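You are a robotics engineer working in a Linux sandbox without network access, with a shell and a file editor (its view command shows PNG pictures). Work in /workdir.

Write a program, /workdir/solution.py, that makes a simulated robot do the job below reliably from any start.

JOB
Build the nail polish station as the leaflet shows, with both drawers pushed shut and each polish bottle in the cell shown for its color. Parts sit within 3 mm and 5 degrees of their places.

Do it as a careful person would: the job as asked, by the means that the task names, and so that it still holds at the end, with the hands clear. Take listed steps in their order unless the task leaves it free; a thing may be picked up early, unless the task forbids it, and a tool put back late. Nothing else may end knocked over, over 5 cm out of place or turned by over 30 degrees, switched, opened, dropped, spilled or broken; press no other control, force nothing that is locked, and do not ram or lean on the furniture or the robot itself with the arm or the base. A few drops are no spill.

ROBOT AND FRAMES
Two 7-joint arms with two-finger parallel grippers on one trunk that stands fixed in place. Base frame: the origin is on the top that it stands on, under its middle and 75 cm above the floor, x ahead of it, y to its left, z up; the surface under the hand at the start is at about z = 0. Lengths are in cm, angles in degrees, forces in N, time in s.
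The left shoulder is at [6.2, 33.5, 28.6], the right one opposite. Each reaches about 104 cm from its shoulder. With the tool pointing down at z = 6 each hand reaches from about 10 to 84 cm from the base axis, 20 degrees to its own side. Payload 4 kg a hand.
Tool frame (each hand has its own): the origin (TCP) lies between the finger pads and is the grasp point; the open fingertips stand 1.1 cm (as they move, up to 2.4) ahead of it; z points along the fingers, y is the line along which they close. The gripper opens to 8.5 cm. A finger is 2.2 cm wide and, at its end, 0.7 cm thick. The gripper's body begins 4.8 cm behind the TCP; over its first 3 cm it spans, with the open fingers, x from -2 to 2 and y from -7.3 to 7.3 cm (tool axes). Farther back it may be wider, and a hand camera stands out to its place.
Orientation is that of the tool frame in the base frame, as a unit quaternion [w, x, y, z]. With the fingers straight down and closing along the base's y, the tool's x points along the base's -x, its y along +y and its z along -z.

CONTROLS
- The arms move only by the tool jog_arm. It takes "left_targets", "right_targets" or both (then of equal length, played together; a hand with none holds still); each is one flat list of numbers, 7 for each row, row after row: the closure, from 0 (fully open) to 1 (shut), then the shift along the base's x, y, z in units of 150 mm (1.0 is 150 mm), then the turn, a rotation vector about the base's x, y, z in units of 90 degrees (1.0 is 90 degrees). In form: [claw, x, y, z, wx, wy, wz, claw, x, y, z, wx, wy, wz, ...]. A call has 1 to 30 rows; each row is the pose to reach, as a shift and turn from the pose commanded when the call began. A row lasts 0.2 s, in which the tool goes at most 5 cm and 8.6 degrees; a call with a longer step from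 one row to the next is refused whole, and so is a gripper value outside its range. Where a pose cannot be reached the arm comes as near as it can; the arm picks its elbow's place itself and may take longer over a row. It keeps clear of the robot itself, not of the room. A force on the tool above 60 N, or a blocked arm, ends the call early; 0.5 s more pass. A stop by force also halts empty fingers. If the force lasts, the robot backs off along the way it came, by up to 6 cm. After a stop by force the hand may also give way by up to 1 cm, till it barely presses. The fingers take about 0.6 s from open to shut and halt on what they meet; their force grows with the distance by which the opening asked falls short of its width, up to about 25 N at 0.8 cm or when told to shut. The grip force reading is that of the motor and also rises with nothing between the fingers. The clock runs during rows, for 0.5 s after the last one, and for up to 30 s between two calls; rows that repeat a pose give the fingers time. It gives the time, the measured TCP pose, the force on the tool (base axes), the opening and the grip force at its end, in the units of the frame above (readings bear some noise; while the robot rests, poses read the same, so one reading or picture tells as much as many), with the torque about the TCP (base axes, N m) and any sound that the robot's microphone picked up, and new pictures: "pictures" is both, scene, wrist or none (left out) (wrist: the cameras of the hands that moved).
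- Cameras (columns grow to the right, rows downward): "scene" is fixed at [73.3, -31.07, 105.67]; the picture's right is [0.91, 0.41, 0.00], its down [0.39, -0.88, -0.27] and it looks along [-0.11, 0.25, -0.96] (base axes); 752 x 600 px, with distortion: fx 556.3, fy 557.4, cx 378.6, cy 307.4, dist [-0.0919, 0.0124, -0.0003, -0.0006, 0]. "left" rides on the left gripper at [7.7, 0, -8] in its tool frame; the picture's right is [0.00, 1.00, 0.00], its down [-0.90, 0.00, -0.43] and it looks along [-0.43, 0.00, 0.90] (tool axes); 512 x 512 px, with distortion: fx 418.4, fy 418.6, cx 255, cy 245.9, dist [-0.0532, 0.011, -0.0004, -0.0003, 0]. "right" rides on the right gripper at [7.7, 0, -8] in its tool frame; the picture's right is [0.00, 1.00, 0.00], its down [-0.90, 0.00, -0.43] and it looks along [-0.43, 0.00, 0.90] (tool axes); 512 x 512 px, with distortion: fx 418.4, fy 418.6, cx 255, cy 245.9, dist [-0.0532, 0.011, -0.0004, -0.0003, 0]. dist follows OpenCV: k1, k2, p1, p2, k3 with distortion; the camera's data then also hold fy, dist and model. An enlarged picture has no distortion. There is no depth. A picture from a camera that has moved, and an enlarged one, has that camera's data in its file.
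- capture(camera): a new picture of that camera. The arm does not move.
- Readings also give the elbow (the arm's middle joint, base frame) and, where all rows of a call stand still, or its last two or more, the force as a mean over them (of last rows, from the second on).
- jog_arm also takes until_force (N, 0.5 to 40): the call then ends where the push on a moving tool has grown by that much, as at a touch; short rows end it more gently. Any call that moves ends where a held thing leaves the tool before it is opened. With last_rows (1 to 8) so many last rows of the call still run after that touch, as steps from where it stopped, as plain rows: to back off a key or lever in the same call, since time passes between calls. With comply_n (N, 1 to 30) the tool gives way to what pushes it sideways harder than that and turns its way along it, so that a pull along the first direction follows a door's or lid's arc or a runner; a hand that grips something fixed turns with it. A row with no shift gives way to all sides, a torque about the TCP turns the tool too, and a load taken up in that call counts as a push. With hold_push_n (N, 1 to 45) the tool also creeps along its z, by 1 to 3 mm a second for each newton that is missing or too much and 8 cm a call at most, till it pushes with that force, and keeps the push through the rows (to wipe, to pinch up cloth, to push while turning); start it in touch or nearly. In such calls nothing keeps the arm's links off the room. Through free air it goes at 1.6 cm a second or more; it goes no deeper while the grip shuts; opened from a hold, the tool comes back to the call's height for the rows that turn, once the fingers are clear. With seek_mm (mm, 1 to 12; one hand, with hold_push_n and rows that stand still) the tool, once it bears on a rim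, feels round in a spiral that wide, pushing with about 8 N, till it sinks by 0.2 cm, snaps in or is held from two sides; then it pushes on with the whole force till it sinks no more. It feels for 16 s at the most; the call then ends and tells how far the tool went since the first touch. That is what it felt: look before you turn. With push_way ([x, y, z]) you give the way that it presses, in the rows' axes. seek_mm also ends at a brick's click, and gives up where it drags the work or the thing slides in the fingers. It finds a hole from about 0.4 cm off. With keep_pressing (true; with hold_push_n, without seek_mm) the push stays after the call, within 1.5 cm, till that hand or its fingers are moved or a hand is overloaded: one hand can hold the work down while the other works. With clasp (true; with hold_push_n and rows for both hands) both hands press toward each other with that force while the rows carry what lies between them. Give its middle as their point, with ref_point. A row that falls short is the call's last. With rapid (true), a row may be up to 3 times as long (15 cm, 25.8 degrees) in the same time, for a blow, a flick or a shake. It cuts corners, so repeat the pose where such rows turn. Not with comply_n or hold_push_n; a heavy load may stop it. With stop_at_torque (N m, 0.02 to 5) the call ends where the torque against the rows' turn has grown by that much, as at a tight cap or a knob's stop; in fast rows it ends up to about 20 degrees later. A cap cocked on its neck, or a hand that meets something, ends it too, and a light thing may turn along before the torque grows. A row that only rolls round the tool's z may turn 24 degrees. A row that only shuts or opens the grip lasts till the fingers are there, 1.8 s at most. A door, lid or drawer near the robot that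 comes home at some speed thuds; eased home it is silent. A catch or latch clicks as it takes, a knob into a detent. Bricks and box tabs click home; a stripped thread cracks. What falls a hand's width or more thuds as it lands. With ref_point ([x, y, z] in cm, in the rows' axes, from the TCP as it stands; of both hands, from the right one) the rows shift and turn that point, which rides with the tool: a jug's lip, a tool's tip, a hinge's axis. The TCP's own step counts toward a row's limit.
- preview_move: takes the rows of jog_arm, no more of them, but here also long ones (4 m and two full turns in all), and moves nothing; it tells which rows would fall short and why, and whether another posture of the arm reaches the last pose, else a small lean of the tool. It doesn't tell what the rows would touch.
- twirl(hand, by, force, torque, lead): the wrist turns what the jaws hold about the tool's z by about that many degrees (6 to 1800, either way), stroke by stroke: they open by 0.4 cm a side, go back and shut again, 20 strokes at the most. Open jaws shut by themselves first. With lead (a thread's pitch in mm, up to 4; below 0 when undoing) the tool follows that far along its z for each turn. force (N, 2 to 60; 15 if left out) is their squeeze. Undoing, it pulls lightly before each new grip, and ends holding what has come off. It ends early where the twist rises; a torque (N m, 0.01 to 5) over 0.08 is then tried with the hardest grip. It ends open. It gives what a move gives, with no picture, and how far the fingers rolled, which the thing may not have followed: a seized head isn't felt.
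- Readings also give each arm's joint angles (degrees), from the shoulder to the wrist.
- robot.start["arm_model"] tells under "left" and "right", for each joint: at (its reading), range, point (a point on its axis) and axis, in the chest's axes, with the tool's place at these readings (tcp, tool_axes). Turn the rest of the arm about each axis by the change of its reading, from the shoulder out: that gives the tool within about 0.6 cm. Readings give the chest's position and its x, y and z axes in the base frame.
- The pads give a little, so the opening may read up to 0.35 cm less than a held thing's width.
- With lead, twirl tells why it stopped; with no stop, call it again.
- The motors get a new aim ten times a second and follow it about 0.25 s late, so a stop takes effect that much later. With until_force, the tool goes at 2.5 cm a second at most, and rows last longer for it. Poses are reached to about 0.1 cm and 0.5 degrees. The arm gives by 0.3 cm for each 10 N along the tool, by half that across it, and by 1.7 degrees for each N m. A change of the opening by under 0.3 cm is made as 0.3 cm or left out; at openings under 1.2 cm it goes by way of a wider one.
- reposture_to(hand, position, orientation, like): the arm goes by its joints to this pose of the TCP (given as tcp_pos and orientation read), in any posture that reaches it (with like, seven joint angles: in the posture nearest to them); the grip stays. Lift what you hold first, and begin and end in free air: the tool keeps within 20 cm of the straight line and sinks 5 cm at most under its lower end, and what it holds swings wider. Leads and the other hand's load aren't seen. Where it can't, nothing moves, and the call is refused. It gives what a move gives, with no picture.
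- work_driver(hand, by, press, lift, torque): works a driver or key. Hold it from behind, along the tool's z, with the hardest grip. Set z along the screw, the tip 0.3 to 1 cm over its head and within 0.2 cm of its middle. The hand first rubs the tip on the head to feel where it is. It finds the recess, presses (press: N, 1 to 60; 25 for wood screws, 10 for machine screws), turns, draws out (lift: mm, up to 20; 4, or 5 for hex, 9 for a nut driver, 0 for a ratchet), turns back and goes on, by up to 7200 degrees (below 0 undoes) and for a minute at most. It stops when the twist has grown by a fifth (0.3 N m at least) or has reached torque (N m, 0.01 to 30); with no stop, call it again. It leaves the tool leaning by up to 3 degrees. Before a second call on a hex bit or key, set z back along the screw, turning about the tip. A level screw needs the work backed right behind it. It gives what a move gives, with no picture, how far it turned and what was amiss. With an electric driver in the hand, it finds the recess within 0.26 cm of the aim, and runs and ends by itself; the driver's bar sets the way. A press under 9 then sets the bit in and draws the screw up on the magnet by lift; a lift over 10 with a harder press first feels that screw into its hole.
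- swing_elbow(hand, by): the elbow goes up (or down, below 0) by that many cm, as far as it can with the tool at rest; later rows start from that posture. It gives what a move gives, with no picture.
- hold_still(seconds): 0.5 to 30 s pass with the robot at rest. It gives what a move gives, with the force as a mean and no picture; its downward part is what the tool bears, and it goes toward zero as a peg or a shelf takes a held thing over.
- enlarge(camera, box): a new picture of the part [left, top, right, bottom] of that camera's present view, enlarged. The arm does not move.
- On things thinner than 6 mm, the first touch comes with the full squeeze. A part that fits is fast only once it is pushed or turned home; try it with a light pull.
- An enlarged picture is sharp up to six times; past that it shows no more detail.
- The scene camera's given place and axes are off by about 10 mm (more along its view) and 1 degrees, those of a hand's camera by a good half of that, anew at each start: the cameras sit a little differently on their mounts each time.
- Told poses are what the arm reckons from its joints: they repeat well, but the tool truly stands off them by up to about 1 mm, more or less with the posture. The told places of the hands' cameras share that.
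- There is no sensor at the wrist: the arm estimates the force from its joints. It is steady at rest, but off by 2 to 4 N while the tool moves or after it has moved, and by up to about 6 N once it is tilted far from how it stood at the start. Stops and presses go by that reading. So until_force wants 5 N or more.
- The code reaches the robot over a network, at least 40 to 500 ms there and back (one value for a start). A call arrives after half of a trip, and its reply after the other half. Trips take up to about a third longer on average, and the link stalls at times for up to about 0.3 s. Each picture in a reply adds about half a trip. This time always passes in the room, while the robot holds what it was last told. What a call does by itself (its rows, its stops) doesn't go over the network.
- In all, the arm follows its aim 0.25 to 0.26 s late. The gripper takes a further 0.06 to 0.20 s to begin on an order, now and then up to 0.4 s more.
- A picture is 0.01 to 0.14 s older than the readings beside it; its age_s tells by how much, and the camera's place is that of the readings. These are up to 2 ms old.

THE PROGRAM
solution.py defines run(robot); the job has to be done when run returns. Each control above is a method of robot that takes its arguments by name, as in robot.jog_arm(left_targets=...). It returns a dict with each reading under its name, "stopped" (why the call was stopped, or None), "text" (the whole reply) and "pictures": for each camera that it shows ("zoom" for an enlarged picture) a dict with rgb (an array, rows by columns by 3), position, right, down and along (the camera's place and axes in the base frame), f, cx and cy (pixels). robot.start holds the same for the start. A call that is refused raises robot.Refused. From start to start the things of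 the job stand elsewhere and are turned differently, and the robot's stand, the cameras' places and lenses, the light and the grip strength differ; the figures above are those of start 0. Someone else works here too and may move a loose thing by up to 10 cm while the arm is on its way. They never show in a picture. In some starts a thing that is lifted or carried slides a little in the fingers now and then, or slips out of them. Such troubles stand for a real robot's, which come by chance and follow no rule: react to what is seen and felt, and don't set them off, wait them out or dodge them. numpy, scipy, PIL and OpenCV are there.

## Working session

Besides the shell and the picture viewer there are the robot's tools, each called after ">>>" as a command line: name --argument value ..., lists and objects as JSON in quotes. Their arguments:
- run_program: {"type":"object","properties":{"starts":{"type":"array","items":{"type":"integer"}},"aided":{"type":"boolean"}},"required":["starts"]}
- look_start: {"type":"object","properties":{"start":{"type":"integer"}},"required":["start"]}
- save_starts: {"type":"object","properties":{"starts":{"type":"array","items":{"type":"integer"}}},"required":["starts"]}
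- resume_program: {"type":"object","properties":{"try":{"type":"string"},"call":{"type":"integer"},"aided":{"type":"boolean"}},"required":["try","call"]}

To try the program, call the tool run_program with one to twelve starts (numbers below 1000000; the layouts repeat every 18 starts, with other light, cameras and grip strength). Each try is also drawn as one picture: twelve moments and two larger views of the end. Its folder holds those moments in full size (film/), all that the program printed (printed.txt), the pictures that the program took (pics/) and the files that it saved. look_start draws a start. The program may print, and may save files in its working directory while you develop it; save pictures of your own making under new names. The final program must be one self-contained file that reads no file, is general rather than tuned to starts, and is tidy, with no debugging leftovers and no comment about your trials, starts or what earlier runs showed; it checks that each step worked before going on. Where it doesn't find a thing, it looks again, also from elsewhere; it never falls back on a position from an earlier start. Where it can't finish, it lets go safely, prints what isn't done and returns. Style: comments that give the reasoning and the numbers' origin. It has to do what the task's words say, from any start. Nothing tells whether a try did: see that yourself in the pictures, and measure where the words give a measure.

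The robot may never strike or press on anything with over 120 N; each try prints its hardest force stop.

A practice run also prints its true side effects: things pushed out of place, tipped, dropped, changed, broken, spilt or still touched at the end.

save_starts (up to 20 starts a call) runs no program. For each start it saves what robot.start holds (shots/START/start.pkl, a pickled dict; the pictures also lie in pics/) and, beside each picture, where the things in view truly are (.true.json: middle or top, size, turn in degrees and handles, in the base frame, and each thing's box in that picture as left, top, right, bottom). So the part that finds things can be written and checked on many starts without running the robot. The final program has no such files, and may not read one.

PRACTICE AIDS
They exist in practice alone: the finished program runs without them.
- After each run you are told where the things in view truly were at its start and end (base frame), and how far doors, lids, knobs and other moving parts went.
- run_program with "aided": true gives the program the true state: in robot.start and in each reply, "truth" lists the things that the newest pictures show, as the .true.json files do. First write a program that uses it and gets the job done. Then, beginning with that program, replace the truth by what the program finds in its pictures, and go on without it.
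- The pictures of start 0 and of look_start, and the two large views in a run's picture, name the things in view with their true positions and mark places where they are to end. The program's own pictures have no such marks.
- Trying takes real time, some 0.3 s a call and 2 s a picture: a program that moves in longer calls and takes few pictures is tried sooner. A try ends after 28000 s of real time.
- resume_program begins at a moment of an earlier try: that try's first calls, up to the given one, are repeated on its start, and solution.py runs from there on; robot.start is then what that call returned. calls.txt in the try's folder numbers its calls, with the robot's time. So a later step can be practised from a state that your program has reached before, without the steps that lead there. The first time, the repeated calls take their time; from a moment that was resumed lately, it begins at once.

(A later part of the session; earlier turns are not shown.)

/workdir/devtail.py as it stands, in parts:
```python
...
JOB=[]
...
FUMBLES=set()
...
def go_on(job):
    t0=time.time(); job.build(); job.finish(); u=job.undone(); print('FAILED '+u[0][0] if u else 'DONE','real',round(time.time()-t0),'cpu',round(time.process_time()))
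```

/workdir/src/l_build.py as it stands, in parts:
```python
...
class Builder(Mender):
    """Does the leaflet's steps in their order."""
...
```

>>> run_program --starts '[13,2,3,7,14,16]'

```text
start 13: the program crashed; ended at 119 s after 43 calls; force stops 0; side effects: none; picture: runs/030_start13/film.png
truly, at the start (base frame, cm): station base middle [46.0, -5.4, 0.9], turned -24.0 degrees; short panel middle [51.8, -43.0, 3.1], turned 90.0 degrees; short panel middle [51.8, -35.0, 3.1], turned 90.0 degrees; short panel middle [51.8, -27.0, 3.1], turned 90.0 degrees; long panel middle [43.5, -33.0, 3.1], turned 90.0 degrees; bamboo tray middle [32.0, 29.3, 2.8], turned -177.0 degrees; small drawer middle [51.7, 17.0, 2.7], turned 90.0 degrees; small drawer middle [49.3, 33.5, 2.7], turned -91.0 degrees; long divider middle [39.5, -33.0, 1.9], turned 90.0 degrees; short divider middle [51.8, -39.0, 1.9], turned 90.0 degrees; short divider middle [51.8, -31.0, 1.9], turned 90.0 degrees; short divider middle [51.8, -23.0, 1.9], turned 90.0 degrees; polish bottle middle [61.2, -30.0, 4.8], turned 90.0 degrees; polish bottle middle [61.9, 40.6, 1.7], turned 1.0 degrees; polish bottle middle [63.1, 17.4, 4.4], turned 147.0 degrees; polish bottle middle [51.3, -52.5, 1.7], turned -1.0 degrees
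truly, at the end (base frame, cm): station base middle [46.0, -5.4, 0.9], turned -24.0 degrees; short panel middle [51.8, -43.0, 3.1], turned 90.0 degrees; short panel middle [51.8, -35.0, 3.1], turned 90.0 degrees; short panel middle [51.8, -27.0, 3.1], turned 90.0 degrees; long panel middle [43.5, -33.0, 3.1], turned 90.0 degrees; bamboo tray middle [32.0, 29.3, 2.8], turned -177.0 degrees; small drawer middle [51.7, 17.0, 2.7], turned 90.0 degrees; small drawer middle [49.3, 33.5, 2.7], turned -91.0 degrees; long divider middle [39.5, -33.0, 1.9], turned 90.0 degrees; short divider middle [51.8, -39.0, 1.9], turned 90.0 degrees; short divider middle [51.8, -31.0, 1.9], turned 90.0 degrees; short divider middle [51.8, -23.0, 1.9], turned 90.0 degrees; polish bottle middle [61.2, -30.0, 4.8], turned 90.0 degrees; polish bottle middle [61.9, 40.6, 1.7], turned 1.0 degrees; polish bottle middle [63.1, 17.4, 4.4], turned 147.0 degrees; polish bottle middle [51.3, -52.5, 1.7], turned -1.0 degrees
Traceback (most recent call last):
  File "solution.py", line 2806, in run
    go_on(job)
    ~~~~~^^^^^
  File "solution.py", line 2801, in go_on
    t0=time.time(); job.build(); job.finish(); u=job.undone(); print('FAILED '+u[0][0] if u else 'DONE','real',round(time.time()-t0),'cpu',round(time.process_time()))
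                    ~~~~~~~~~^^
  File "solution.py", line 2536, in build
    checkpoint(self, what)  # DEV
    ~~~~~~~~~~^^^^^^^^^^^^
  File "solution.py", line 2755, in checkpoint
    dump((job,CALLS[0]),'ck_%d.pkl'%CALLS[0]); TRACE('CK',None,[],label)
    ~~~~^^^^^^^^^^^^^^^^^^^^^^^^^^^^^^^^^^^^^
  File "solution.py", line 2729, in dump
    with open(name,'wb') as f: _P(f).dump(o)
                               ~~~~~~~~~~^^^
AttributeError: Can't get local object 'run.<locals>.<lambda>'

start 2: the program crashed; ended at 107 s after 43 calls; force stops 0; side effects: none; picture: runs/030_start2/film.png
truly, at the start (base frame, cm): station base middle [54.3, -3.4, 0.9], turned -165.0 degrees; short panel middle [81.2, -29.1, 3.1], turned 135.0 degrees; short panel middle [75.5, -23.5, 3.1], turned 135.0 degrees; short panel middle [69.9, -17.8, 3.1], turned 135.0 degrees; long panel middle [68.2, -27.9, 3.1], turned 135.0 degrees; bamboo tray middle [18.2, 11.5, 2.8], turned -29.0 degrees; small drawer middle [38.7, 13.2, 2.7], turned 135.0 degrees; small drawer middle [30.2, 21.7, 2.7], turned 135.0 degrees; long divider middle [65.4, -30.8, 1.9], turned 135.0 degrees; short divider middle [78.3, -26.3, 1.9], turned 135.0 degrees; short divider middle [72.7, -20.6, 1.9], turned 135.0 degrees; short divider middle [67.0, -15.0, 1.9], turned 135.0 degrees; polish bottle middle [78.6, -13.3, 4.8], turned 135.0 degrees; polish bottle middle [20.6, 31.2, 1.7], turned 44.0 degrees; polish bottle middle [47.4, 22.5, 4.4], turned 113.0 degrees; polish bottle middle [86.8, -30.1, 3.6], turned 148.0 degrees
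truly, at the end (base frame, cm): station base middle [54.3, -3.4, 0.9], turned -165.0 degrees; short panel middle [81.2, -29.1, 3.1], turned 135.0 degrees; short panel middle [75.5, -23.5, 3.1], turned 135.0 degrees; short panel middle [69.9, -17.8, 3.1], turned 135.0 degrees; long panel middle [68.2, -27.9, 3.1], turned 135.0 degrees; bamboo tray middle [18.2, 11.5, 2.8], turned -29.0 degrees; small drawer middle [38.7, 13.2, 2.7], turned 135.0 degrees; small drawer middle [30.2, 21.7, 2.7], turned 135.0 degrees; long divider middle [65.4, -30.8, 1.9], turned 135.0 degrees; short divider middle [78.3, -26.3, 1.9], turned 135.0 degrees; short divider middle [72.7, -20.6, 1.9], turned 135.0 degrees; short divider middle [67.0, -15.0, 1.9], turned 135.0 degrees; polish bottle middle [78.6, -13.3, 4.8], turned 135.0 degrees; polish bottle middle [20.6, 31.2, 1.7], turned 44.0 degrees; polish bottle middle [47.4, 22.5, 4.4], turned 113.0 degrees; polish bottle middle [86.8, -30.1, 3.6], turned 148.0 degrees
Traceback (most recent call last):
  File "solution.py", line 2806, in run
    go_on(job)
    ~~~~~^^^^^
  File "solution.py", line 2801, in go_on
    t0=time.time(); job.build(); job.finish(); u=job.undone(); print('FAILED '+u[0][0] if u else 'DONE','real',round(time.time()-t0),'cpu',round(time.process_time()))
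                    ~~~~~~~~~^^
  File "solution.py", line 2536, in build
    checkpoint(self, what)  # DEV
    ~~~~~~~~~~^^^^^^^^^^^^
  File "solution.py", line 2755, in checkpoint
    dump((job,CALLS[0]),'ck_%d.pkl'%CALLS[0]); TRACE('CK',None,[],label)
    ~~~~^^^^^^^^^^^^^^^^^^^^^^^^^^^^^^^^^^^^^
  File "solution.py", line 2729, in dump
    with open(name,'wb') as f: _P(f).dump(o)
                               ~~~~~~~~~~^^^
AttributeError: Can't get local object 'run.<locals>.<lambda>'

start 3: the program crashed; ended at 115 s after 43 calls; force stops 0; side effects: none; picture: runs/030_start3/film.png
truly, at the start (base frame, cm): station base middle [56.3, 2.7, 0.9], turned -71.0 degrees; short panel middle [81.2, -29.1, 3.1], turned 135.0 degrees; short panel middle [75.5, -23.5, 3.1], turned 135.0 degrees; short panel middle [69.9, -17.8, 3.1], turned 135.0 degrees; long panel middle [68.2, -27.9, 3.1], turned 135.0 degrees; bamboo tray middle [19.0, 6.2, 2.8], turned -138.0 degrees; small drawer middle [38.7, 13.2, 2.7], turned 135.0 degrees; small drawer middle [30.2, 21.7, 2.7], turned 135.0 degrees; long divider middle [65.4, -30.8, 1.9], turned 135.0 degrees; short divider middle [78.3, -26.3, 1.9], turned 135.0 degrees; short divider middle [72.7, -20.6, 1.9], turned 135.0 degrees; short divider middle [67.0, -15.0, 1.9], turned 135.0 degrees; polish bottle middle [79.8, -12.7, 4.8], turned -165.0 degrees; polish bottle middle [22.7, 33.2, 1.7], turned -143.0 degrees; polish bottle middle [43.5, 22.3, 4.4], turned 135.0 degrees; polish bottle middle [91.5, -25.2, 3.6], turned -129.0 degrees
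truly, at the end (base frame, cm): station base middle [56.3, 2.7, 0.9], turned -71.0 degrees; short panel middle [81.2, -29.1, 3.1], turned 135.0 degrees; short panel middle [75.5, -23.5, 3.1], turned 135.0 degrees; short panel middle [69.9, -17.8, 3.1], turned 135.0 degrees; long panel middle [68.2, -27.9, 3.1], turned 135.0 degrees; bamboo tray middle [19.0, 6.2, 2.8], turned -138.0 degrees; small drawer middle [38.7, 13.2, 2.7], turned 135.0 degrees; small drawer middle [30.2, 21.7, 2.7], turned 135.0 degrees; long divider middle [65.4, -30.8, 1.9], turned 135.0 degrees; short divider middle [78.3, -26.3, 1.9], turned 135.0 degrees; short divider middle [72.7, -20.6, 1.9], turned 135.0 degrees; short divider middle [67.0, -15.0, 1.9], turned 135.0 degrees; polish bottle middle [79.8, -12.7, 4.8], turned -165.0 degrees; polish bottle middle [22.7, 33.2, 1.7], turned -143.0 degrees; polish bottle middle [43.5, 22.3, 4.4], turned 135.0 degrees; polish bottle middle [91.5, -25.2, 3.6], turned -129.0 degrees
Traceback (most recent call last):
  File "solution.py", line 2806, in run
    go_on(job)
    ~~~~~^^^^^
  File "solution.py", line 2801, in go_on
    t0=time.time(); job.build(); job.finish(); u=job.undone(); print('FAILED '+u[0][0] if u else 'DONE','real',round(time.time()-t0),'cpu',round(time.process_time()))
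                    ~~~~~~~~~^^
  File "solution.py", line 2536, in build
    checkpoint(self, what)  # DEV
    ~~~~~~~~~~^^^^^^^^^^^^
  File "solution.py", line 2755, in checkpoint
    dump((job,CALLS[0]),'ck_%d.pkl'%CALLS[0]); TRACE('CK',None,[],label)
    ~~~~^^^^^^^^^^^^^^^^^^^^^^^^^^^^^^^^^^^^^
  File "solution.py", line 2729, in dump
    with open(name,'wb') as f: _P(f).dump(o)
                               ~~~~~~~~~~^^^
AttributeError: Can't get local object 'run.<locals>.<lambda>'

start 7: the program crashed; ended at 112 s after 45 calls; force stops 0; side effects: none; picture: runs/030_start7/film.png
truly, at the start (base frame, cm): station base middle [57.8, -0.5, 0.9], turned -152.0 degrees; short panel middle [81.2, -29.1, 3.1], turned 135.0 degrees; short panel middle [75.5, -23.5, 3.1], turned 135.0 degrees; short panel middle [69.9, -17.8, 3.1], turned 135.0 degrees; long panel middle [68.2, -27.9, 3.1], turned 135.0 degrees; bamboo tray middle [24.9, 7.9, 2.8], turned 135.0 degrees; small drawer middle [38.7, 13.2, 2.7], turned 135.0 degrees; small drawer middle [26.5, 25.6, 2.7], turned 132.0 degrees; long divider middle [65.4, -30.8, 1.9], turned 135.0 degrees; short divider middle [78.3, -26.3, 1.9], turned 135.0 degrees; short divider middle [72.7, -20.6, 1.9], turned 135.0 degrees; short divider middle [67.0, -15.0, 1.9], turned 135.0 degrees; polish bottle middle [78.6, -13.3, 4.8], turned 135.0 degrees; polish bottle middle [27.8, 37.8, 1.7], turned 51.0 degrees; polish bottle middle [43.5, 22.3, 4.4], turned 135.0 degrees; polish bottle middle [88.8, -28.6, 3.6], turned -168.0 degrees
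truly, at the end (base frame, cm): station base middle [57.8, -0.5, 0.9], turned -152.0 degrees; short panel middle [81.2, -29.1, 3.1], turned 135.0 degrees; short panel middle [75.5, -23.5, 3.1], turned 135.0 degrees; short panel middle [69.9, -17.8, 3.1], turned 135.0 degrees; long panel middle [68.2, -27.9, 3.1], turned 135.0 degrees; bamboo tray middle [24.9, 7.9, 2.8], turned 135.0 degrees; small drawer middle [38.7, 13.2, 2.7], turned 135.0 degrees; small drawer middle [26.5, 25.6, 2.7], turned 132.0 degrees; long divider middle [65.4, -30.8, 1.9], turned 135.0 degrees; short divider middle [78.3, -26.3, 1.9], turned 135.0 degrees; short divider middle [72.7, -20.6, 1.9], turned 135.0 degrees; short divider middle [67.0, -15.0, 1.9], turned 135.0 degrees; polish bottle middle [78.6, -13.3, 4.8], turned 135.0 degrees; polish bottle middle [27.8, 37.8, 1.7], turned 51.0 degrees; polish bottle middle [43.5, 22.3, 4.4], turned 135.0 degrees; polish bottle middle [88.8, -28.6, 3.6], turned -168.0 degrees
Traceback (most recent call last):
  File "solution.py", line 2806, in run
    go_on(job)
    ~~~~~^^^^^
  File "solution.py", line 2801, in go_on
    t0=time.time(); job.build(); job.finish(); u=job.undone(); print('FAILED '+u[0][0] if u else 'DONE','real',round(time.time()-t0),'cpu',round(time.process_time()))
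                    ~~~~~~~~~^^
  File "solution.py", line 2536, in build
    checkpoint(self, what)  # DEV
    ~~~~~~~~~~^^^^^^^^^^^^
  File "solution.py", line 2755, in checkpoint
    dump((job,CALLS[0]),'ck_%d.pkl'%CALLS[0]); TRACE('CK',None,[],label)
    ~~~~^^^^^^^^^^^^^^^^^^^^^^^^^^^^^^^^^^^^^
  File "solution.py", line 2729, in dump
    with open(name,'wb') as f: _P(f).dump(o)
                               ~~~~~~~~~~^^^
AttributeError: Can't get local object 'run.<locals>.<lambda>'

start 14: the program crashed; ended at 120 s after 44 calls; force stops 0; side effects: none; picture: runs/030_start14/film.png
truly, at the start (base frame, cm): station base middle [54.8, -6.7, 0.9], turned 23.0 degrees; short panel middle [51.8, -43.0, 3.1], turned 90.0 degrees; short panel middle [51.8, -35.0, 3.1], turned 90.0 degrees; short panel middle [51.8, -27.0, 3.1], turned 90.0 degrees; long panel middle [43.5, -33.0, 3.1], turned 90.0 degrees; bamboo tray middle [31.1, 30.6, 2.8], turned -18.0 degrees; small drawer middle [50.2, 18.2, 2.7], turned 93.0 degrees; small drawer middle [49.5, 30.2, 2.7], turned 93.0 degrees; long divider middle [39.5, -33.0, 1.9], turned 90.0 degrees; short divider middle [51.8, -39.0, 1.9], turned 90.0 degrees; short divider middle [51.8, -31.0, 1.9], turned 90.0 degrees; short divider middle [51.8, -23.0, 1.9], turned 90.0 degrees; polish bottle middle [61.2, -30.0, 4.8], turned 90.0 degrees; polish bottle middle [59.1, 33.7, 4.4], turned 93.0 degrees; polish bottle middle [62.3, 21.2, 4.4], turned 127.0 degrees; polish bottle middle [61.2, -42.0, 4.8], turned 90.0 degrees
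truly, at the end (base frame, cm): station base middle [54.8, -6.7, 0.9], turned 23.0 degrees; short panel middle [51.8, -43.0, 3.1], turned 90.0 degrees; short panel middle [51.8, -35.0, 3.1], turned 90.0 degrees; short panel middle [51.8, -27.0, 3.1], turned 90.0 degrees; long panel middle [43.5, -33.0, 3.1], turned 90.0 degrees; bamboo tray middle [31.1, 30.6, 2.8], turned -18.0 degrees; small drawer middle [50.2, 18.2, 2.7], turned 93.0 degrees; small drawer middle [49.5, 30.2, 2.7], turned 93.0 degrees; long divider middle [39.5, -33.0, 1.9], turned 90.0 degrees; short divider middle [51.8, -39.0, 1.9], turned 90.0 degrees; short divider middle [51.8, -31.0, 1.9], turned 90.0 degrees; short divider middle [51.8, -23.0, 1.9], turned 90.0 degrees; polish bottle middle [61.2, -30.0, 4.8], turned 90.0 degrees; polish bottle middle [59.1, 33.7, 4.4], turned 93.0 degrees; polish bottle middle [62.3, 21.2, 4.4], turned 127.0 degrees; polish bottle middle [61.2, -42.0, 4.8], turned 90.0 degrees
Traceback (most recent call last):
  File "solution.py", line 2806, in run
    go_on(job)
    ~~~~~^^^^^
  File "solution.py", line 2801, in go_on
    t0=time.time(); job.build(); job.finish(); u=job.undone(); print('FAILED '+u[0][0] if u else 'DONE','real',round(time.time()-t0),'cpu',round(time.process_time()))
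                    ~~~~~~~~~^^
  File "solution.py", line 2536, in build
    checkpoint(self, what)  # DEV
    ~~~~~~~~~~^^^^^^^^^^^^
  File "solution.py", line 2755, in checkpoint
    dump((job,CALLS[0]),'ck_%d.pkl'%CALLS[0]); TRACE('CK',None,[],label)
    ~~~~^^^^^^^^^^^^^^^^^^^^^^^^^^^^^^^^^^^^^
  File "solution.py", line 2729, in dump
    with open(name,'wb') as f: _P(f).dump(o)
                               ~~~~~~~~~~^^^
AttributeError: Can't get local object 'run.<locals>.<lambda>'

start 16: the program crashed; ended at 120 s after 45 calls; force stops 0; side effects: none; picture: runs/030_start16/film.png
truly, at the start (base frame, cm): station base middle [54.7, -2.4, 0.9], turned -18.0 degrees; short panel middle [81.2, -29.1, 3.1], turned 135.0 degrees; short panel middle [75.5, -23.5, 3.1], turned 135.0 degrees; short panel middle [69.9, -17.8, 3.1], turned 135.0 degrees; long panel middle [68.2, -27.9, 3.1], turned 135.0 degrees; bamboo tray middle [18.4, 6.8, 2.8], turned 44.0 degrees; small drawer middle [38.7, 13.2, 2.7], turned 135.0 degrees; small drawer middle [30.2, 21.7, 2.7], turned 135.0 degrees; long divider middle [65.4, -30.8, 1.9], turned 135.0 degrees; short divider middle [78.3, -26.3, 1.9], turned 135.0 degrees; short divider middle [72.7, -20.6, 1.9], turned 135.0 degrees; short divider middle [67.0, -15.0, 1.9], turned 135.0 degrees; polish bottle middle [78.6, -13.3, 4.8], turned 135.0 degrees; polish bottle middle [29.6, 39.5, 1.7], turned -130.0 degrees; polish bottle middle [43.5, 22.3, 4.4], turned 135.0 degrees; polish bottle middle [88.0, -35.2, 1.7], turned -137.0 degrees
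truly, at the end (base frame, cm): station base middle [54.7, -2.4, 0.9], turned -18.0 degrees; short panel middle [81.2, -29.1, 3.1], turned 135.0 degrees; short panel middle [75.5, -23.5, 3.1], turned 135.0 degrees; short panel middle [69.9, -17.8, 3.1], turned 135.0 degrees; long panel middle [68.2, -27.9, 3.1], turned 135.0 degrees; bamboo tray middle [18.4, 6.8, 2.8], turned 44.0 degrees; small drawer middle [38.7, 13.2, 2.7], turned 135.0 degrees; small drawer middle [30.2, 21.7, 2.7], turned 135.0 degrees; long divider middle [65.4, -30.8, 1.9], turned 135.0 degrees; short divider middle [78.3, -26.3, 1.9], turned 135.0 degrees; short divider middle [72.7, -20.6, 1.9], turned 135.0 degrees; short divider middle [67.0, -15.0, 1.9], turned 135.0 degrees; polish bottle middle [78.6, -13.3, 4.8], turned 135.0 degrees; polish bottle middle [29.6, 39.5, 1.7], turned -130.0 degrees; polish bottle middle [43.5, 22.3, 4.4], turned 135.0 degrees; polish bottle middle [88.0, -35.2, 1.7], turned -137.0 degrees
Traceback (most recent call last):
  File "solution.py", line 2806, in run
    go_on(job)
    ~~~~~^^^^^
  File "solution.py", line 2801, in go_on
    t0=time.time(); job.build(); job.finish(); u=job.undone(); print('FAILED '+u[0][0] if u else 'DONE','real',round(time.time()-t0),'cpu',round(time.process_time()))
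                    ~~~~~~~~~^^
  File "solution.py", line 2536, in build
    checkpoint(self, what)  # DEV
    ~~~~~~~~~~^^^^^^^^^^^^
  File "solution.py", line 2755, in checkpoint
    dump((job,CALLS[0]),'ck_%d.pkl'%CALLS[0]); TRACE('CK',None,[],label)
    ~~~~^^^^^^^^^^^^^^^^^^^^^^^^^^^^^^^^^^^^^
  File "solution.py", line 2729, in dump
    with open(name,'wb') as f: _P(f).dump(o)
                               ~~~~~~~~~~^^^
AttributeError: Can't get local object 'run.<locals>.<lambda>'
```

```bash
cd /workdir && cat > drop1.py <<'E'
def run(robot):
    job=Builder(robot); JOB.append(job)
    FUMBLES.update({'short panel','long panel'})
    _u=Builder.undone; Builder.undone=lambda s: [u for u in _u(s) if 'panel' in u[0] or 'room' in u[0] or 'finding' in u[0]]
    go_on(job)
E
./mk.sh drop1.py; cat src/c_vision.py src/g_find.py
```

```text
# --------------------------------------------------------------------------
# Pictures, and fitting the shapes' edges to them.
# --------------------------------------------------------------------------

class Estimate:
    """A pose that a fit may change: its value, and the belief (mean, spread) it starts from."""

    def __init__(self, pose, spread):
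        self.believe(pose, spread)

    def believe(self, pose, spread):
        """spread: standard deviations along and about the pose's own axes."""
        self.pose = pose.copy()
        self.prior = pose.copy()
        self.spread = np.array(spread, float)


class Thing(Estimate):
    """Something on the table. Once it sits in a holder, the two move as one."""

    def __init__(self, name, shape, pose, spread=(1, 1, 0.1, 0.3, 0.3, 3)):
        self.name, self.shape = name, shape
        self.holder, self.riders = None, []
        self.last = pose        # where it was when it got lost
        super().__init__(pose, spread)

    @property
    def pose(self):
        return self.holder.pose @ self.seat if self.holder else self.seat

    @pose.setter
    def pose(self, pose):
        if self.holder:
            self.holder.pose = pose @ inverse(self.seat)
        else:
            self.seat = pose

    def sit_in(self, holder, seat=None):
        """Join a holder, or with None leave it; at the seat given, else without moving."""
        if seat is None:
            seat = inverse(holder.pose) @ self.pose if holder else self.pose
        if self.holder:
            self.holder.riders.remove(self)
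        if holder:
            holder.riders.append(self)
        self.holder, self.seat = holder, seat

    def lose(self):
        self.sit_in(None)
        self.last, self.pose = self.pose, NOWHERE

    @property
    def lost(self):
        return np.array_equal(self.pose, NOWHERE)

    @property
    def middle(self):
        return apply(self.pose, self.shape.middle)

    @property
    def radius(self):
        return np.linalg.norm(self.shape.size) / 2

    @property
    def corners(self):
        return apply(self.pose, list(itertools.product(*zip(self.shape.boxes[:, 0].min(axis=0),
                                                            self.shape.boxes[:, 1].max(axis=0)))))


class View:
    """One picture with its camera. The true camera is the told one times its mount error."""

    def __init__(self, picture, mount, cast=1.0):
        self.rgb = picture['rgb']
        self.smooth = cv2.GaussianBlur(self.rgb.astype(np.float32), (0, 0), 0.7)
        axes = np.stack([picture['right'], picture['down'], picture['along']], axis=1)
        self.told = make_pose(picture['position'], axes)
        self.mount, self.cast = mount, cast
        self.focal = np.array([picture['f'], picture.get('fy', picture['f'])])
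        self.centre = np.array([picture['cx'], picture['cy']])
        self.dist = picture.get('dist', np.zeros(5))
        self.size = np.array(self.rgb.shape[1::-1])
        self.blockers = []      # (pose, boxes) of what may stand in the way, such as fingers

    @property
    def pose(self):
        return self.told @ self.mount.pose

    def pixels(self, local):
        """Pixels of points given in the camera's frame (OpenCV's lens model)."""
        flat = local[..., :2] / np.maximum(local[..., 2:], 1e-3)
        flat = np.clip(flat, -1.5, 1.5)     # far outside the picture the model folds back
        x, y = flat[..., 0], flat[..., 1]
        k1, k2, p1, p2, _ = self.dist
        r2 = x * x + y * y
        radial = 1 + k1 * r2 + k2 * r2 * r2
        bent = np.stack([x * radial + 2 * p1 * x * y + p2 * (r2 + 2 * x * x),
                         y * radial + p1 * (r2 + 2 * y * y) + 2 * p2 * x * y], axis=-1)
        return bent * self.focal + self.centre

    def project(self, points):
        return self.pixels(apply(inverse(self.pose), points))

    def on_plane(self, pixel, height):
        """The point at that height which shows at the pixel."""
        ray = np.r_[(pixel - self.centre) / self.focal, 1.0]
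        for _ in range(5):      # undoes the lens's distortion
            ray[:2] += (pixel - self.pixels(ray)) / self.focal
        ray = self.pose[:3, :3] @ ray
        return self.pose[:3, 3] + ray * (height - self.pose[2, 3]) / min(ray[2], -0.05)

    def inside(self, pixels, margin=0.0):
        return np.all((pixels >= margin) & (pixels <= self.size - 1 - margin), axis=-1)

    def colours(self, pixels):
        """The picture's colours at an array of pixels, interpolated."""
        flat = pixels.reshape(-1, 2).astype(np.float32)
        if not len(flat):
            return np.zeros(pixels.shape[:-1] + (3,), np.float32)
        rows = np.resize(flat, (len(flat) // 1024 + 1, 1024, 2))    # remap limits a map's sides
        found = cv2.remap(self.smooth, rows, None, cv2.INTER_LINEAR, borderMode=cv2.BORDER_REPLICATE)
        return found.reshape(-1, 3)[:len(flat)].reshape(pixels.shape[:-1] + (3,))


def hidden(points, eye, pose, boxes, grow=0.0):
    """Which points have one of the boxes, placed by pose, between them and the eye."""
    if not len(boxes) or not len(points):
        return np.zeros(len(points), bool)
    back = inverse(pose)
    start = apply(back, points)[:, None]
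    end = apply(back, eye)
    if (np.any(np.maximum(start.max(axis=(0, 1)), end) < boxes[:, 0].min(axis=0) - grow)
            or np.any(np.minimum(start.min(axis=(0, 1)), end) > boxes[:, 1].max(axis=0) + grow)):
        return np.zeros(len(points), bool)      # all lines of sight pass on one side
    way = end - start
    way[np.abs(way) < 1e-9] = 1e-9
    a, b = (boxes[:, 0] - grow - start) / way, (boxes[:, 1] + grow - start) / way
    enter, leave = np.minimum(a, b).max(axis=2), np.maximum(a, b).min(axis=2)
    return np.any((leave > np.maximum(enter, 0)) & (enter < 1), axis=1)


def seen_edges(view, thing, others):
    """The visible edge points of the thing and its riders: own frame, pixels, normals there, polarity."""
    to_camera = inverse(view.pose) @ thing.pose
    own, normals, polarity = thing.shape.outline(view, to_camera)
    pixels = view.pixels(apply(to_camera, own))
    keep = view.inside(pixels, 4)
    points, eye = apply(thing.pose, own), view.pose[:3, 3]
    screens = [(other.pose, other.shape.boxes) for other in others if other is not thing] + view.blockers
    for pose, boxes in screens:
        # Grown by 1 mm: an edge right beside something else's is easily confused with it.
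        keep[keep] = ~hidden(points[keep], eye, pose, boxes, 0.1)
    found = [(own[keep], pixels[keep], normals[keep], polarity[keep])]
    for rider in thing.riders:
        own, *rest = seen_edges(view, rider, others)
        found.append((apply(rider.seat, own), *rest))
    return [np.concatenate(column) for column in zip(*found)]


def find_edges(view, pixels, normals, polarity, reach):
    """Offset along each normal to the best edge within reach pixels, and that edge's contrast."""
    steps = np.arange(-np.ceil(reach) - 2, np.ceil(reach) + 2.1, 0.5)
    across = np.stack([-normals[:, 1], normals[:, 0]], axis=1)
    line = pixels[:, None] + normals[:, None] * steps[:, None]
    profile = sum(view.colours(line + k * across[:, None]) for k in (-1.5, 0, 1.5)) / 3
    slope = profile[:, 2:] - profile[:, :-2]
    contrast = np.linalg.norm(slope, axis=2) / np.sqrt(3)
    # Where the model knows which side is darker, edges of the other sense are all but ruled out.
    contrast *= 1 - 0.85 * np.maximum(np.sign(slope.mean(axis=2)) * polarity[:, None], 0)
    left, mid, right = contrast[:, :-2], contrast[:, 1:-1], contrast[:, 2:]
    steps = steps[2:-2]
    # The root keeps a strong edge farther off from outbidding a clear one nearby.
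    merit = np.sqrt(mid) * np.exp(-0.5 * (steps / (0.6 * reach)) ** 2) * ((mid >= left) & (mid > right))
    best = merit.argmax(axis=1)
    rows = np.arange(len(best))
    a, b, c = left[rows, best], mid[rows, best], right[rows, best]
    fine = np.clip(0.5 * (a - c) / np.minimum(a - 2 * b + c, -1e-6), -1, 1)
    return steps[best] + 0.5 * fine, np.where(merit[rows, best] > 0, b, 0.0)


MIN_CONTRAST = 2.5      # grey levels per pixel; the cameras' grain stays under it once smoothed


def fit(pairs, free, others=(), reaches=(0.4, 0.25, 0.15, 0.08, 0.06)):
    """Move the free estimates (things, mounts) till the edges of the (view, thing) pairs match.

    Each round looks for edges within the next of the reaches (cm at the thing), then solves a
    robust least-squares problem that includes the estimates' priors.
    """
    column = {id(item): 6 * i for i, item in enumerate(free)}
    per_degree = np.r_[np.ones(3), np.full(3, np.pi / 180)]
    for reach in reaches:
        matches = []
        for view, thing in pairs:
            own, pixels, normals, polarity = seen_edges(view, thing, others)
            if len(own) < 3:
                continue
            depth = np.median(apply(inverse(view.pose) @ thing.pose, own)[:, 2])
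            span = np.clip(reach * view.focal[0] / depth, 2.0, 40.0)
            offsets, contrast = find_edges(view, pixels, normals, polarity, span)
            trust = np.clip((contrast - MIN_CONTRAST) / (2 * MIN_CONTRAST), 0, 1)
            # Errors along one edge are alike, so points count for less than their number.
            noise = np.hypot(1.0, 0.04 * view.focal[0] / depth)
            matches.append((view, thing, own, normals, pixels + normals * offsets[:, None],
                            trust / noise ** 2, max(0.3 * span, 0.6)))
        for _ in range(4):
            hessian, gradient = np.zeros((6 * len(free),) * 2), np.zeros(6 * len(free))
            for item in free:
                i = column[id(item)]
                hessian[i:i + 6, i:i + 6] = np.diag(item.spread ** -2)
                gradient[i:i + 6] = to_vector(inverse(item.pose) @ item.prior) / item.spread ** 2
            for view, thing, own, normals, targets, weight, scale in matches:
                to_camera = inverse(view.pose) @ thing.pose
                local = apply(to_camera, own)
                miss = np.sum((targets - view.pixels(local)) * normals, axis=1)
                # How the miss changes as a point moves in the camera's frame.
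                pull = normals * view.focal / local[:, 2:]
                pull = np.c_[pull, -np.sum(pull * local[:, :2], axis=1) / local[:, 2]]
                jacobian = np.zeros((len(own), 6 * len(free)))
                if id(thing) in column:
                    turned = pull @ to_camera[:3, :3]
                    i = column[id(thing)]
                    jacobian[:, i:i + 6] = np.c_[turned, np.cross(own, turned)] * per_degree
                if id(view.mount) in column:
                    i = column[id(view.mount)]
                    jacobian[:, i:i + 6] = -np.c_[pull, np.cross(local, pull)] * per_degree
                weighted = jacobian.T * (weight / (1 + (miss / scale) ** 2) ** 2)
                hessian += weighted @ jacobian
                gradient += weighted @ miss
            change = np.linalg.solve(hessian, gradient)
            for item in free:
                i = column[id(item)]
                item.pose = item.pose @ from_vector(change[i:i + 6])
    covariance = np.linalg.inv(hessian)
    for item in free:
        i = column[id(item)]
        item.doubt = np.sqrt(np.diag(covariance)[i:i + 6])


def moves(**ranges):
    """All combinations of small moves, given as x=(limit, step) and so on; rx, ry, rz are turns."""
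    lines = [np.arange(-round(ranges[key][0] / ranges[key][1]), round(ranges[key][0] / ranges[key][1]) + 1)
             * ranges[key][1] if key in ranges else [0.0] for key in ('x', 'y', 'z', 'rx', 'ry', 'rz')]
    grid = np.array(list(itertools.product(*lines)))
    poses = np.tile(np.eye(4), (len(grid), 1, 1))
    poses[:, :3, 3] = grid[:, :3]
    poses[:, :3, :3] = Rotation.from_rotvec(grid[:, 3:], degrees=True).as_matrix()
    return poses


def search(views, thing, tries, blur, others=()):
    """Put the thing at the best of its pose times each of the tries; blur is their spacing in cm.

    A fit only finds edges near where it starts, and thin parts have a wrong edge close by.
    """
    total = np.zeros(len(tries))
    for view in views:
        own, _, normals, polarity = seen_edges(view, thing, others)
        if len(own) < 3:
            continue
        some = slice(None, None, len(own) // 120 + 1)
        to_camera = inverse(view.pose) @ thing.pose
        span = normals[some] * max(1.0, 0.7 * blur * view.focal[0] / np.median(apply(to_camera, own)[:, 2]))
        for first in range(0, len(tries), 1000):    # in batches, to spare memory
            batch = to_camera @ tries[first:first + 1000]
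            pixels = view.pixels(own[some] @ batch[:, :3, :3].transpose(0, 2, 1) + batch[:, None, :3, 3])
            step = view.colours(pixels + span) - view.colours(pixels - span)
            contrast = np.linalg.norm(step, axis=2) / np.sqrt(3)
            wrong_way = np.maximum(np.sign(step.mean(axis=2)) * polarity[some], 0)
            total[first:first + 1000] += np.sum(contrast / (contrast + 12) * (1 - 1.3 * wrong_way) * view.inside(pixels), axis=1)
    # Of tries that do equally well, the smallest wins.
    size = np.linalg.norm(tries[:, :3, 3], axis=1) + 5 * np.linalg.norm(tries[:, :3, :3] - np.eye(3), axis=(1, 2))
    thing.pose = thing.pose @ tries[np.argmax(total - 0.03 * np.abs(total).max() * size / (size.max() + 1e-9))]


def support(view, thing, others=(), within=0.06):
    """The share of the thing's visible edge points that lie on an edge, and their number."""
    own, pixels, normals, polarity = seen_edges(view, thing, others)
    if len(own) < 3:
        return 0.0, 0
    depth = np.median(apply(inverse(view.pose) @ thing.pose, own)[:, 2])
    span = max(within * view.focal[0] / depth, 1.0)
    offsets, contrast = find_edges(view, pixels, normals, polarity, 2 * span)
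    return float(np.mean((np.abs(offsets) < span) & (contrast > MIN_CONTRAST))), len(own)


def track(views, thing, searches, others, beside=()):
    """Fit a thing that may have moved: from where it was, then from the best of each (tries, blur).

    The first view is the measure of the others, whose cameras may shift a little to agree with it.
    The things beside it have been fitted already, and are kept in step with those cameras.
    """
    pairs = list(itertools.product(views, (thing, *beside)))
    free = [thing, *beside] + [view.mount for view in views[1:]]
    starts, best = [item.pose for item in free], (-np.inf, 0.0, None)
    for rank, wider in enumerate([None, *searches]):
        if rank > 1 and best[1] > 0.8:      # a right fit has 85 % or more, a wrong one under 70
            break
        for item, pose in zip(free, starts):
            item.pose = pose
        if wider:
            search(views, thing, *wider, others)
        thing.believe(thing.pose, thing.spread)
        fit(pairs, free, others, (0.3, 0.2, 0.12, 0.08, 0.06))
        shares, counts = np.array([support(view, thing, others, 0.08) for view in views]).T
        score = counts @ (shares - 0.4 - 0.02 * rank)
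        if score > best[0]:
            best = score, shares @ counts / max(counts.sum(), 1), [item.pose for item in free]
    for item, pose in zip(free, best[2]):
        item.pose = pose
    thing.believe(thing.pose, thing.spread)
    return best[1]


# --------------------------------------------------------------------------
# Finding things anywhere in a picture.
# --------------------------------------------------------------------------

def sweep(view, shape, heights, cell, lift=0.0, count=6):
    """The upright poses, lift above the table, at which the shape's level edges fit best.

    The picture is laid flat at each of the edges' heights and turned step by step. The edges
    then run along rows and columns, and a correlation scores all places at once.
    """
    half = int(65 / cell)
    grid = np.stack(np.meshgrid(*[np.arange(-half, half + 1) * cell] * 2), axis=-1)
    size = int(np.abs(shape.points[:, :2]).max() / cell) + 1
    best = []
    for yaw in np.arange(0, 90, 3):
        frame = shift(47, 0, lift) @ turn('z', yaw)
        scores = np.zeros((4,) + grid.shape[:2], np.float32)
        for height in heights:
            pixels = view.project(apply(frame, np.dstack([grid, np.full(grid.shape[:2], height)])))
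            flat = np.log(view.colours(pixels) + 8)
            steps = [np.roll(flat, -1, axis) - np.roll(flat, 1, axis) for axis in (1, 0)]
            seen = view.inside(pixels, 3)
            rise = [np.tanh(step.mean(axis=2) / 0.2) * seen for step in steps]
            change = [np.tanh(np.linalg.norm(step, axis=2) / 0.4) * seen for step in steps]
            level = (np.abs(shape.along[:, 2]) < 0.9) & (np.abs(shape.points[:, 2] - height) < cell)
            for quarter in range(4):
                spin = turn('z', 90 * quarter)
                spots = np.round(apply(spin, shape.points[level])[:, 1::-1] / cell).astype(int) + size
                outward, polarity = apply(spin, shape.outward[level]).round(), np.sign(shape.polarity[level])
                # An edge of known sense scores by its sign; any other by running the right way.
                for channel, weights in ((rise[0], -outward[:, 0] * polarity), (rise[1], -outward[:, 1] * polarity),
                                         (change[0] - change[1], np.where(outward[:, 0], 1, -1) * (polarity == 0))):
                    if np.any(weights):
                        kernel = np.zeros((2 * size + 1,) * 2, np.float32)
                        np.add.at(kernel, tuple(spots.T), weights)
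                        scores[quarter] += cv2.filter2D(channel, -1, kernel, borderType=cv2.BORDER_CONSTANT)
        for quarter, score in enumerate(scores):
            for _ in range(3):
                _, peak, _, (column, row) = cv2.minMaxLoc(score)
                best.append((peak, frame @ shift(*grid[row, column]) @ turn('z', 90 * quarter)))
                cv2.circle(score, (column, row), int(4 / cell), 0, -1)
    poses = []
    for _, pose in sorted(best, key=lambda entry: -entry[0]):
        if len(poses) < count and all(np.any(np.array(apart(pose, kept)) > (3, 20)) for kept in poses):
            poses.append(pose)
    return poses


def colour_cast(view):
    """Gains that make white things white. The table, a pale green, is the greenest large area."""
    green = np.log(view.smooth + 4) @ (-0.5, 1, -0.5)
    table = np.median(view.smooth[green > np.percentile(green, 85)], axis=0)
    return table[1] / table * (0.98, 1.0, 0.93)


# Range of hue and least saturation, measured on the bottles in dim and in overexposed pictures.
# Bamboo has orange's hue or nearly, but is paler.
COLOURS = {'red': (348, 370, 0.42), 'orange': (13, 30, 0.57), 'yellow': (41, 68, 0.42), 'green': (85, 150, 0.27),
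           'teal': (160, 200, 0.33), 'blue': (205, 238, 0.36), 'purple': (243, 284, 0.24), 'pink': (287, 346, 0.16)}


def coloured(view, colour):
    """A mask of the pixels that have the colour."""
    # The cameras flatten what is nearly too bright, which would turn orange yellow and pink purple.
    bright = view.smooth + 1.2 * np.maximum(view.smooth - 220, 0)
    hue, saturation, value = cv2.split(cv2.cvtColor(np.float32(bright * view.cast), cv2.COLOR_RGB2HSV))
    low, high, least = COLOURS[colour]
    return ((hue - low) % 360 < high - low) & (saturation > least) & (value > 40)


def brass(view, drawer):
    """How much of the knob's place, for a drawer at that pose, has the colour of brass."""
    red, green, blue = (view.colours(view.project(apply(drawer, box_about((0, -5.9, 2.0), 0.4, 5)))) * view.cast + 10).T
    # Greener than bamboo, which may stand right beside it.
    return np.mean((green > 1.35 * blue) & (red > green) & (red < 1.35 * green))


def cover(view, things):
    """A mask of the pixels that lie within the outlines of the things' boxes."""
    mask = np.zeros(view.rgb.shape[:2], np.uint8)
    for thing in things:
        points = apply(inverse(view.pose) @ thing.pose, box_points(thing.shape.boxes, 3))
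        points = points[np.abs(points[:, :2]).max(axis=1) < 1.5 * points[:, 2]]     # in front of the lens
        if len(points):
            cv2.fillConvexPoly(mask, cv2.convexHull(view.pixels(points).astype(np.int32)), 1)
    return mask > 0


def strange(view, things):
    """For each pixel: 1 if it shows bamboo or white plastic that none of the things explains, -1 if bare ground.

    Both are told from the ground they lie on, rack, mat or table, by being lighter or warmer than it.
    """
    logs = np.log(view.smooth * view.cast + 4)
    light, warmth = logs.mean(axis=2), logs[..., 0] - logs[..., 2]
    slabs = cover(view, [thing for thing in things if thing.shape in (RACK, MAT)])
    green = np.uint8((logs @ (-0.5, 1, -0.5) > 0.025) & (logs[..., 1] > logs[..., 0]))
    green = cv2.morphologyEx(green, cv2.MORPH_OPEN, np.ones((5, 5))) > 0
    ground = np.zeros(slabs.shape, np.uint8)    # the floor beyond the table is brown too, and says nothing
    if np.any(green | slabs):
        cv2.fillConvexPoly(ground, cv2.convexHull(cv2.findNonZero(np.uint8(green | slabs))), 1)
    marks = np.zeros(slabs.shape, np.float32)
    for region, sample, lighter in ((slabs, slabs, 0.35), ((ground > 0) & ~slabs, green & ~slabs, 0.17)):
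        if sample.any():
            odd = (light > np.median(light[sample]) + lighter) | (warmth > np.median(warmth[sample]) + 0.3)
            marks[region] = np.where(odd & ~(green & slabs), 1, -1)[region]
    known = cover(view, [thing for thing in things if thing.shape not in (RACK, MAT)])
    marks[(cv2.dilate(np.uint8(known), np.ones((5, 5))) > 0) & (marks > 0)] = 0
    return marks


def match_patches(views, marks, shape, spot):
    """The pose near the spot, any way up, at which the shape covers most marked and least bare pixels.

    Thousands of poses are tried; the best are kept and scattered ever more narrowly.
    """
    chance, count, size = np.random.default_rng(0), 3000, shape.size
    inside = np.array(list(itertools.product(np.linspace(-0.46, 0.46, 13), (0.0,), np.linspace(-0.44, 0.44, 7)))) * size
    inside[:, 1] = 0.45 * size[1] * (-1) ** np.arange(len(inside))
    marks = [cv2.GaussianBlur(each, (0, 0), 2) for each in marks]
    places = spot + chance.uniform(-1, 1, (count, 3)) * (3, 3, 1.5)
    spins = Rotation.from_quat(chance.normal(size=(count, 4)))
    for spread in np.geomspace(1, 0.04, 14):
        axes, scores = spins.as_matrix(), np.zeros(count)
        for view, each in zip(views, marks):
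            pixels = np.float32(view.project(inside @ axes.transpose(0, 2, 1) + places[:, None]))
            sight = np.einsum('ni,nij->nj', unit(view.pose[:3, 3] - places), axes)
            scores += np.abs(sight) @ (size.prod() / size) * cv2.remap(each, pixels, None, cv2.INTER_LINEAR).mean(axis=1)
        best = np.argsort(-scores)[np.arange(count) % 100]
        pose = make_pose(places[best[0]], axes[best[0]]) @ shift(*-shape.middle)
        places = places[best] + chance.normal(0, spread, (count, 3))
        spins = spins[best] * Rotation.from_rotvec(chance.normal(0, 15 * spread, (count, 3)), degrees=True)
    return pose


def upturned(shape):
    """A plate's pose, in its own frame, when turned over onto its top edge."""
    return shift(0, 0, shape.size[2]) @ turn('x', 180)


BOTTLE_RADIUS = 1.7


def lying(x, y, floor, heading):
    """The pose of a bottle that lies with its flask at (x, y), the cap toward heading."""
    return shift(x, y, floor + BOTTLE_RADIUS) @ turn('z', heading) @ turn('y', 90) @ shift(0, 0, -2)


def spot_bottle(view, colour, floor_at, allowed):
    """The standing and the lying pose that overlap a patch of the colour best, as (share, pose)."""
    per_cm = view.focal[0] * max(-view.pose[2, 2], 0.5) / (view.pose[2, 3] - 2.5)
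    scale = min(1.0, 9 / per_cm)    # 9 pixels to the cm are enough
    per_cm *= scale
    patches = cv2.resize(np.float32(coloured(view, colour) & allowed), None, fx=scale, fy=scale,
                         interpolation=cv2.INTER_AREA)
    # Closing fills the holes that lettering and highlights leave.
    patches = cv2.morphologyEx(patches, cv2.MORPH_CLOSE, np.ones((2 * int(0.4 * per_cm) + 1,) * 2))
    peaks = cv2.blur(patches, (int(2.5 * per_cm),) * 2) - cv2.blur(patches, (int(9 * per_cm),) * 2)
    border, play, best = int(9 * per_cm), int(2.5 * per_cm), [(0.0, None)] * 2
    patches = cv2.copyMakeBorder(patches, *[border] * 4, cv2.BORDER_CONSTANT)
    for _ in range(4):
        _, peak, _, (column, row) = cv2.minMaxLoc(peaks)
        if peak < 0.15:
            break
        cv2.circle(peaks, (column, row), int(4 * per_cm), 0, -1)
        pixel = (np.array([column, row]) + 0.5) / scale - 0.5
        x, y, _ = view.on_plane(pixel, 2.5)
        floor, window = floor_at(x, y), patches[row:row + 2 * border, column:column + 2 * border]
        for pose in [shift(x, y, floor)] + [lying(x, y, floor, heading) for heading in range(0, 360, 15)]:
            inside = np.zeros((2 * (border - play),) * 2, np.float32)
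            for _, pixels in BOTTLE.hulls(view, inverse(view.pose) @ pose):
                cv2.fillConvexPoly(inside, np.int32(16 * ((pixels - pixel) * scale + border - play)), 1, shift=4)
            _, shared, _, spot = cv2.minMaxLoc(cv2.matchTemplate(window, inside, cv2.TM_CCORR))
            overlap = shared / (inside.sum() + window.sum() - shared)
            kind = int(lean_of(pose) > 45)
            if overlap > best[kind][0]:
                moved = view.on_plane(pixel + np.subtract(spot, play) / scale, 2.5) - (x, y, 2.5)
                best[kind] = overlap, shift(*moved) @ pose
    return best
```

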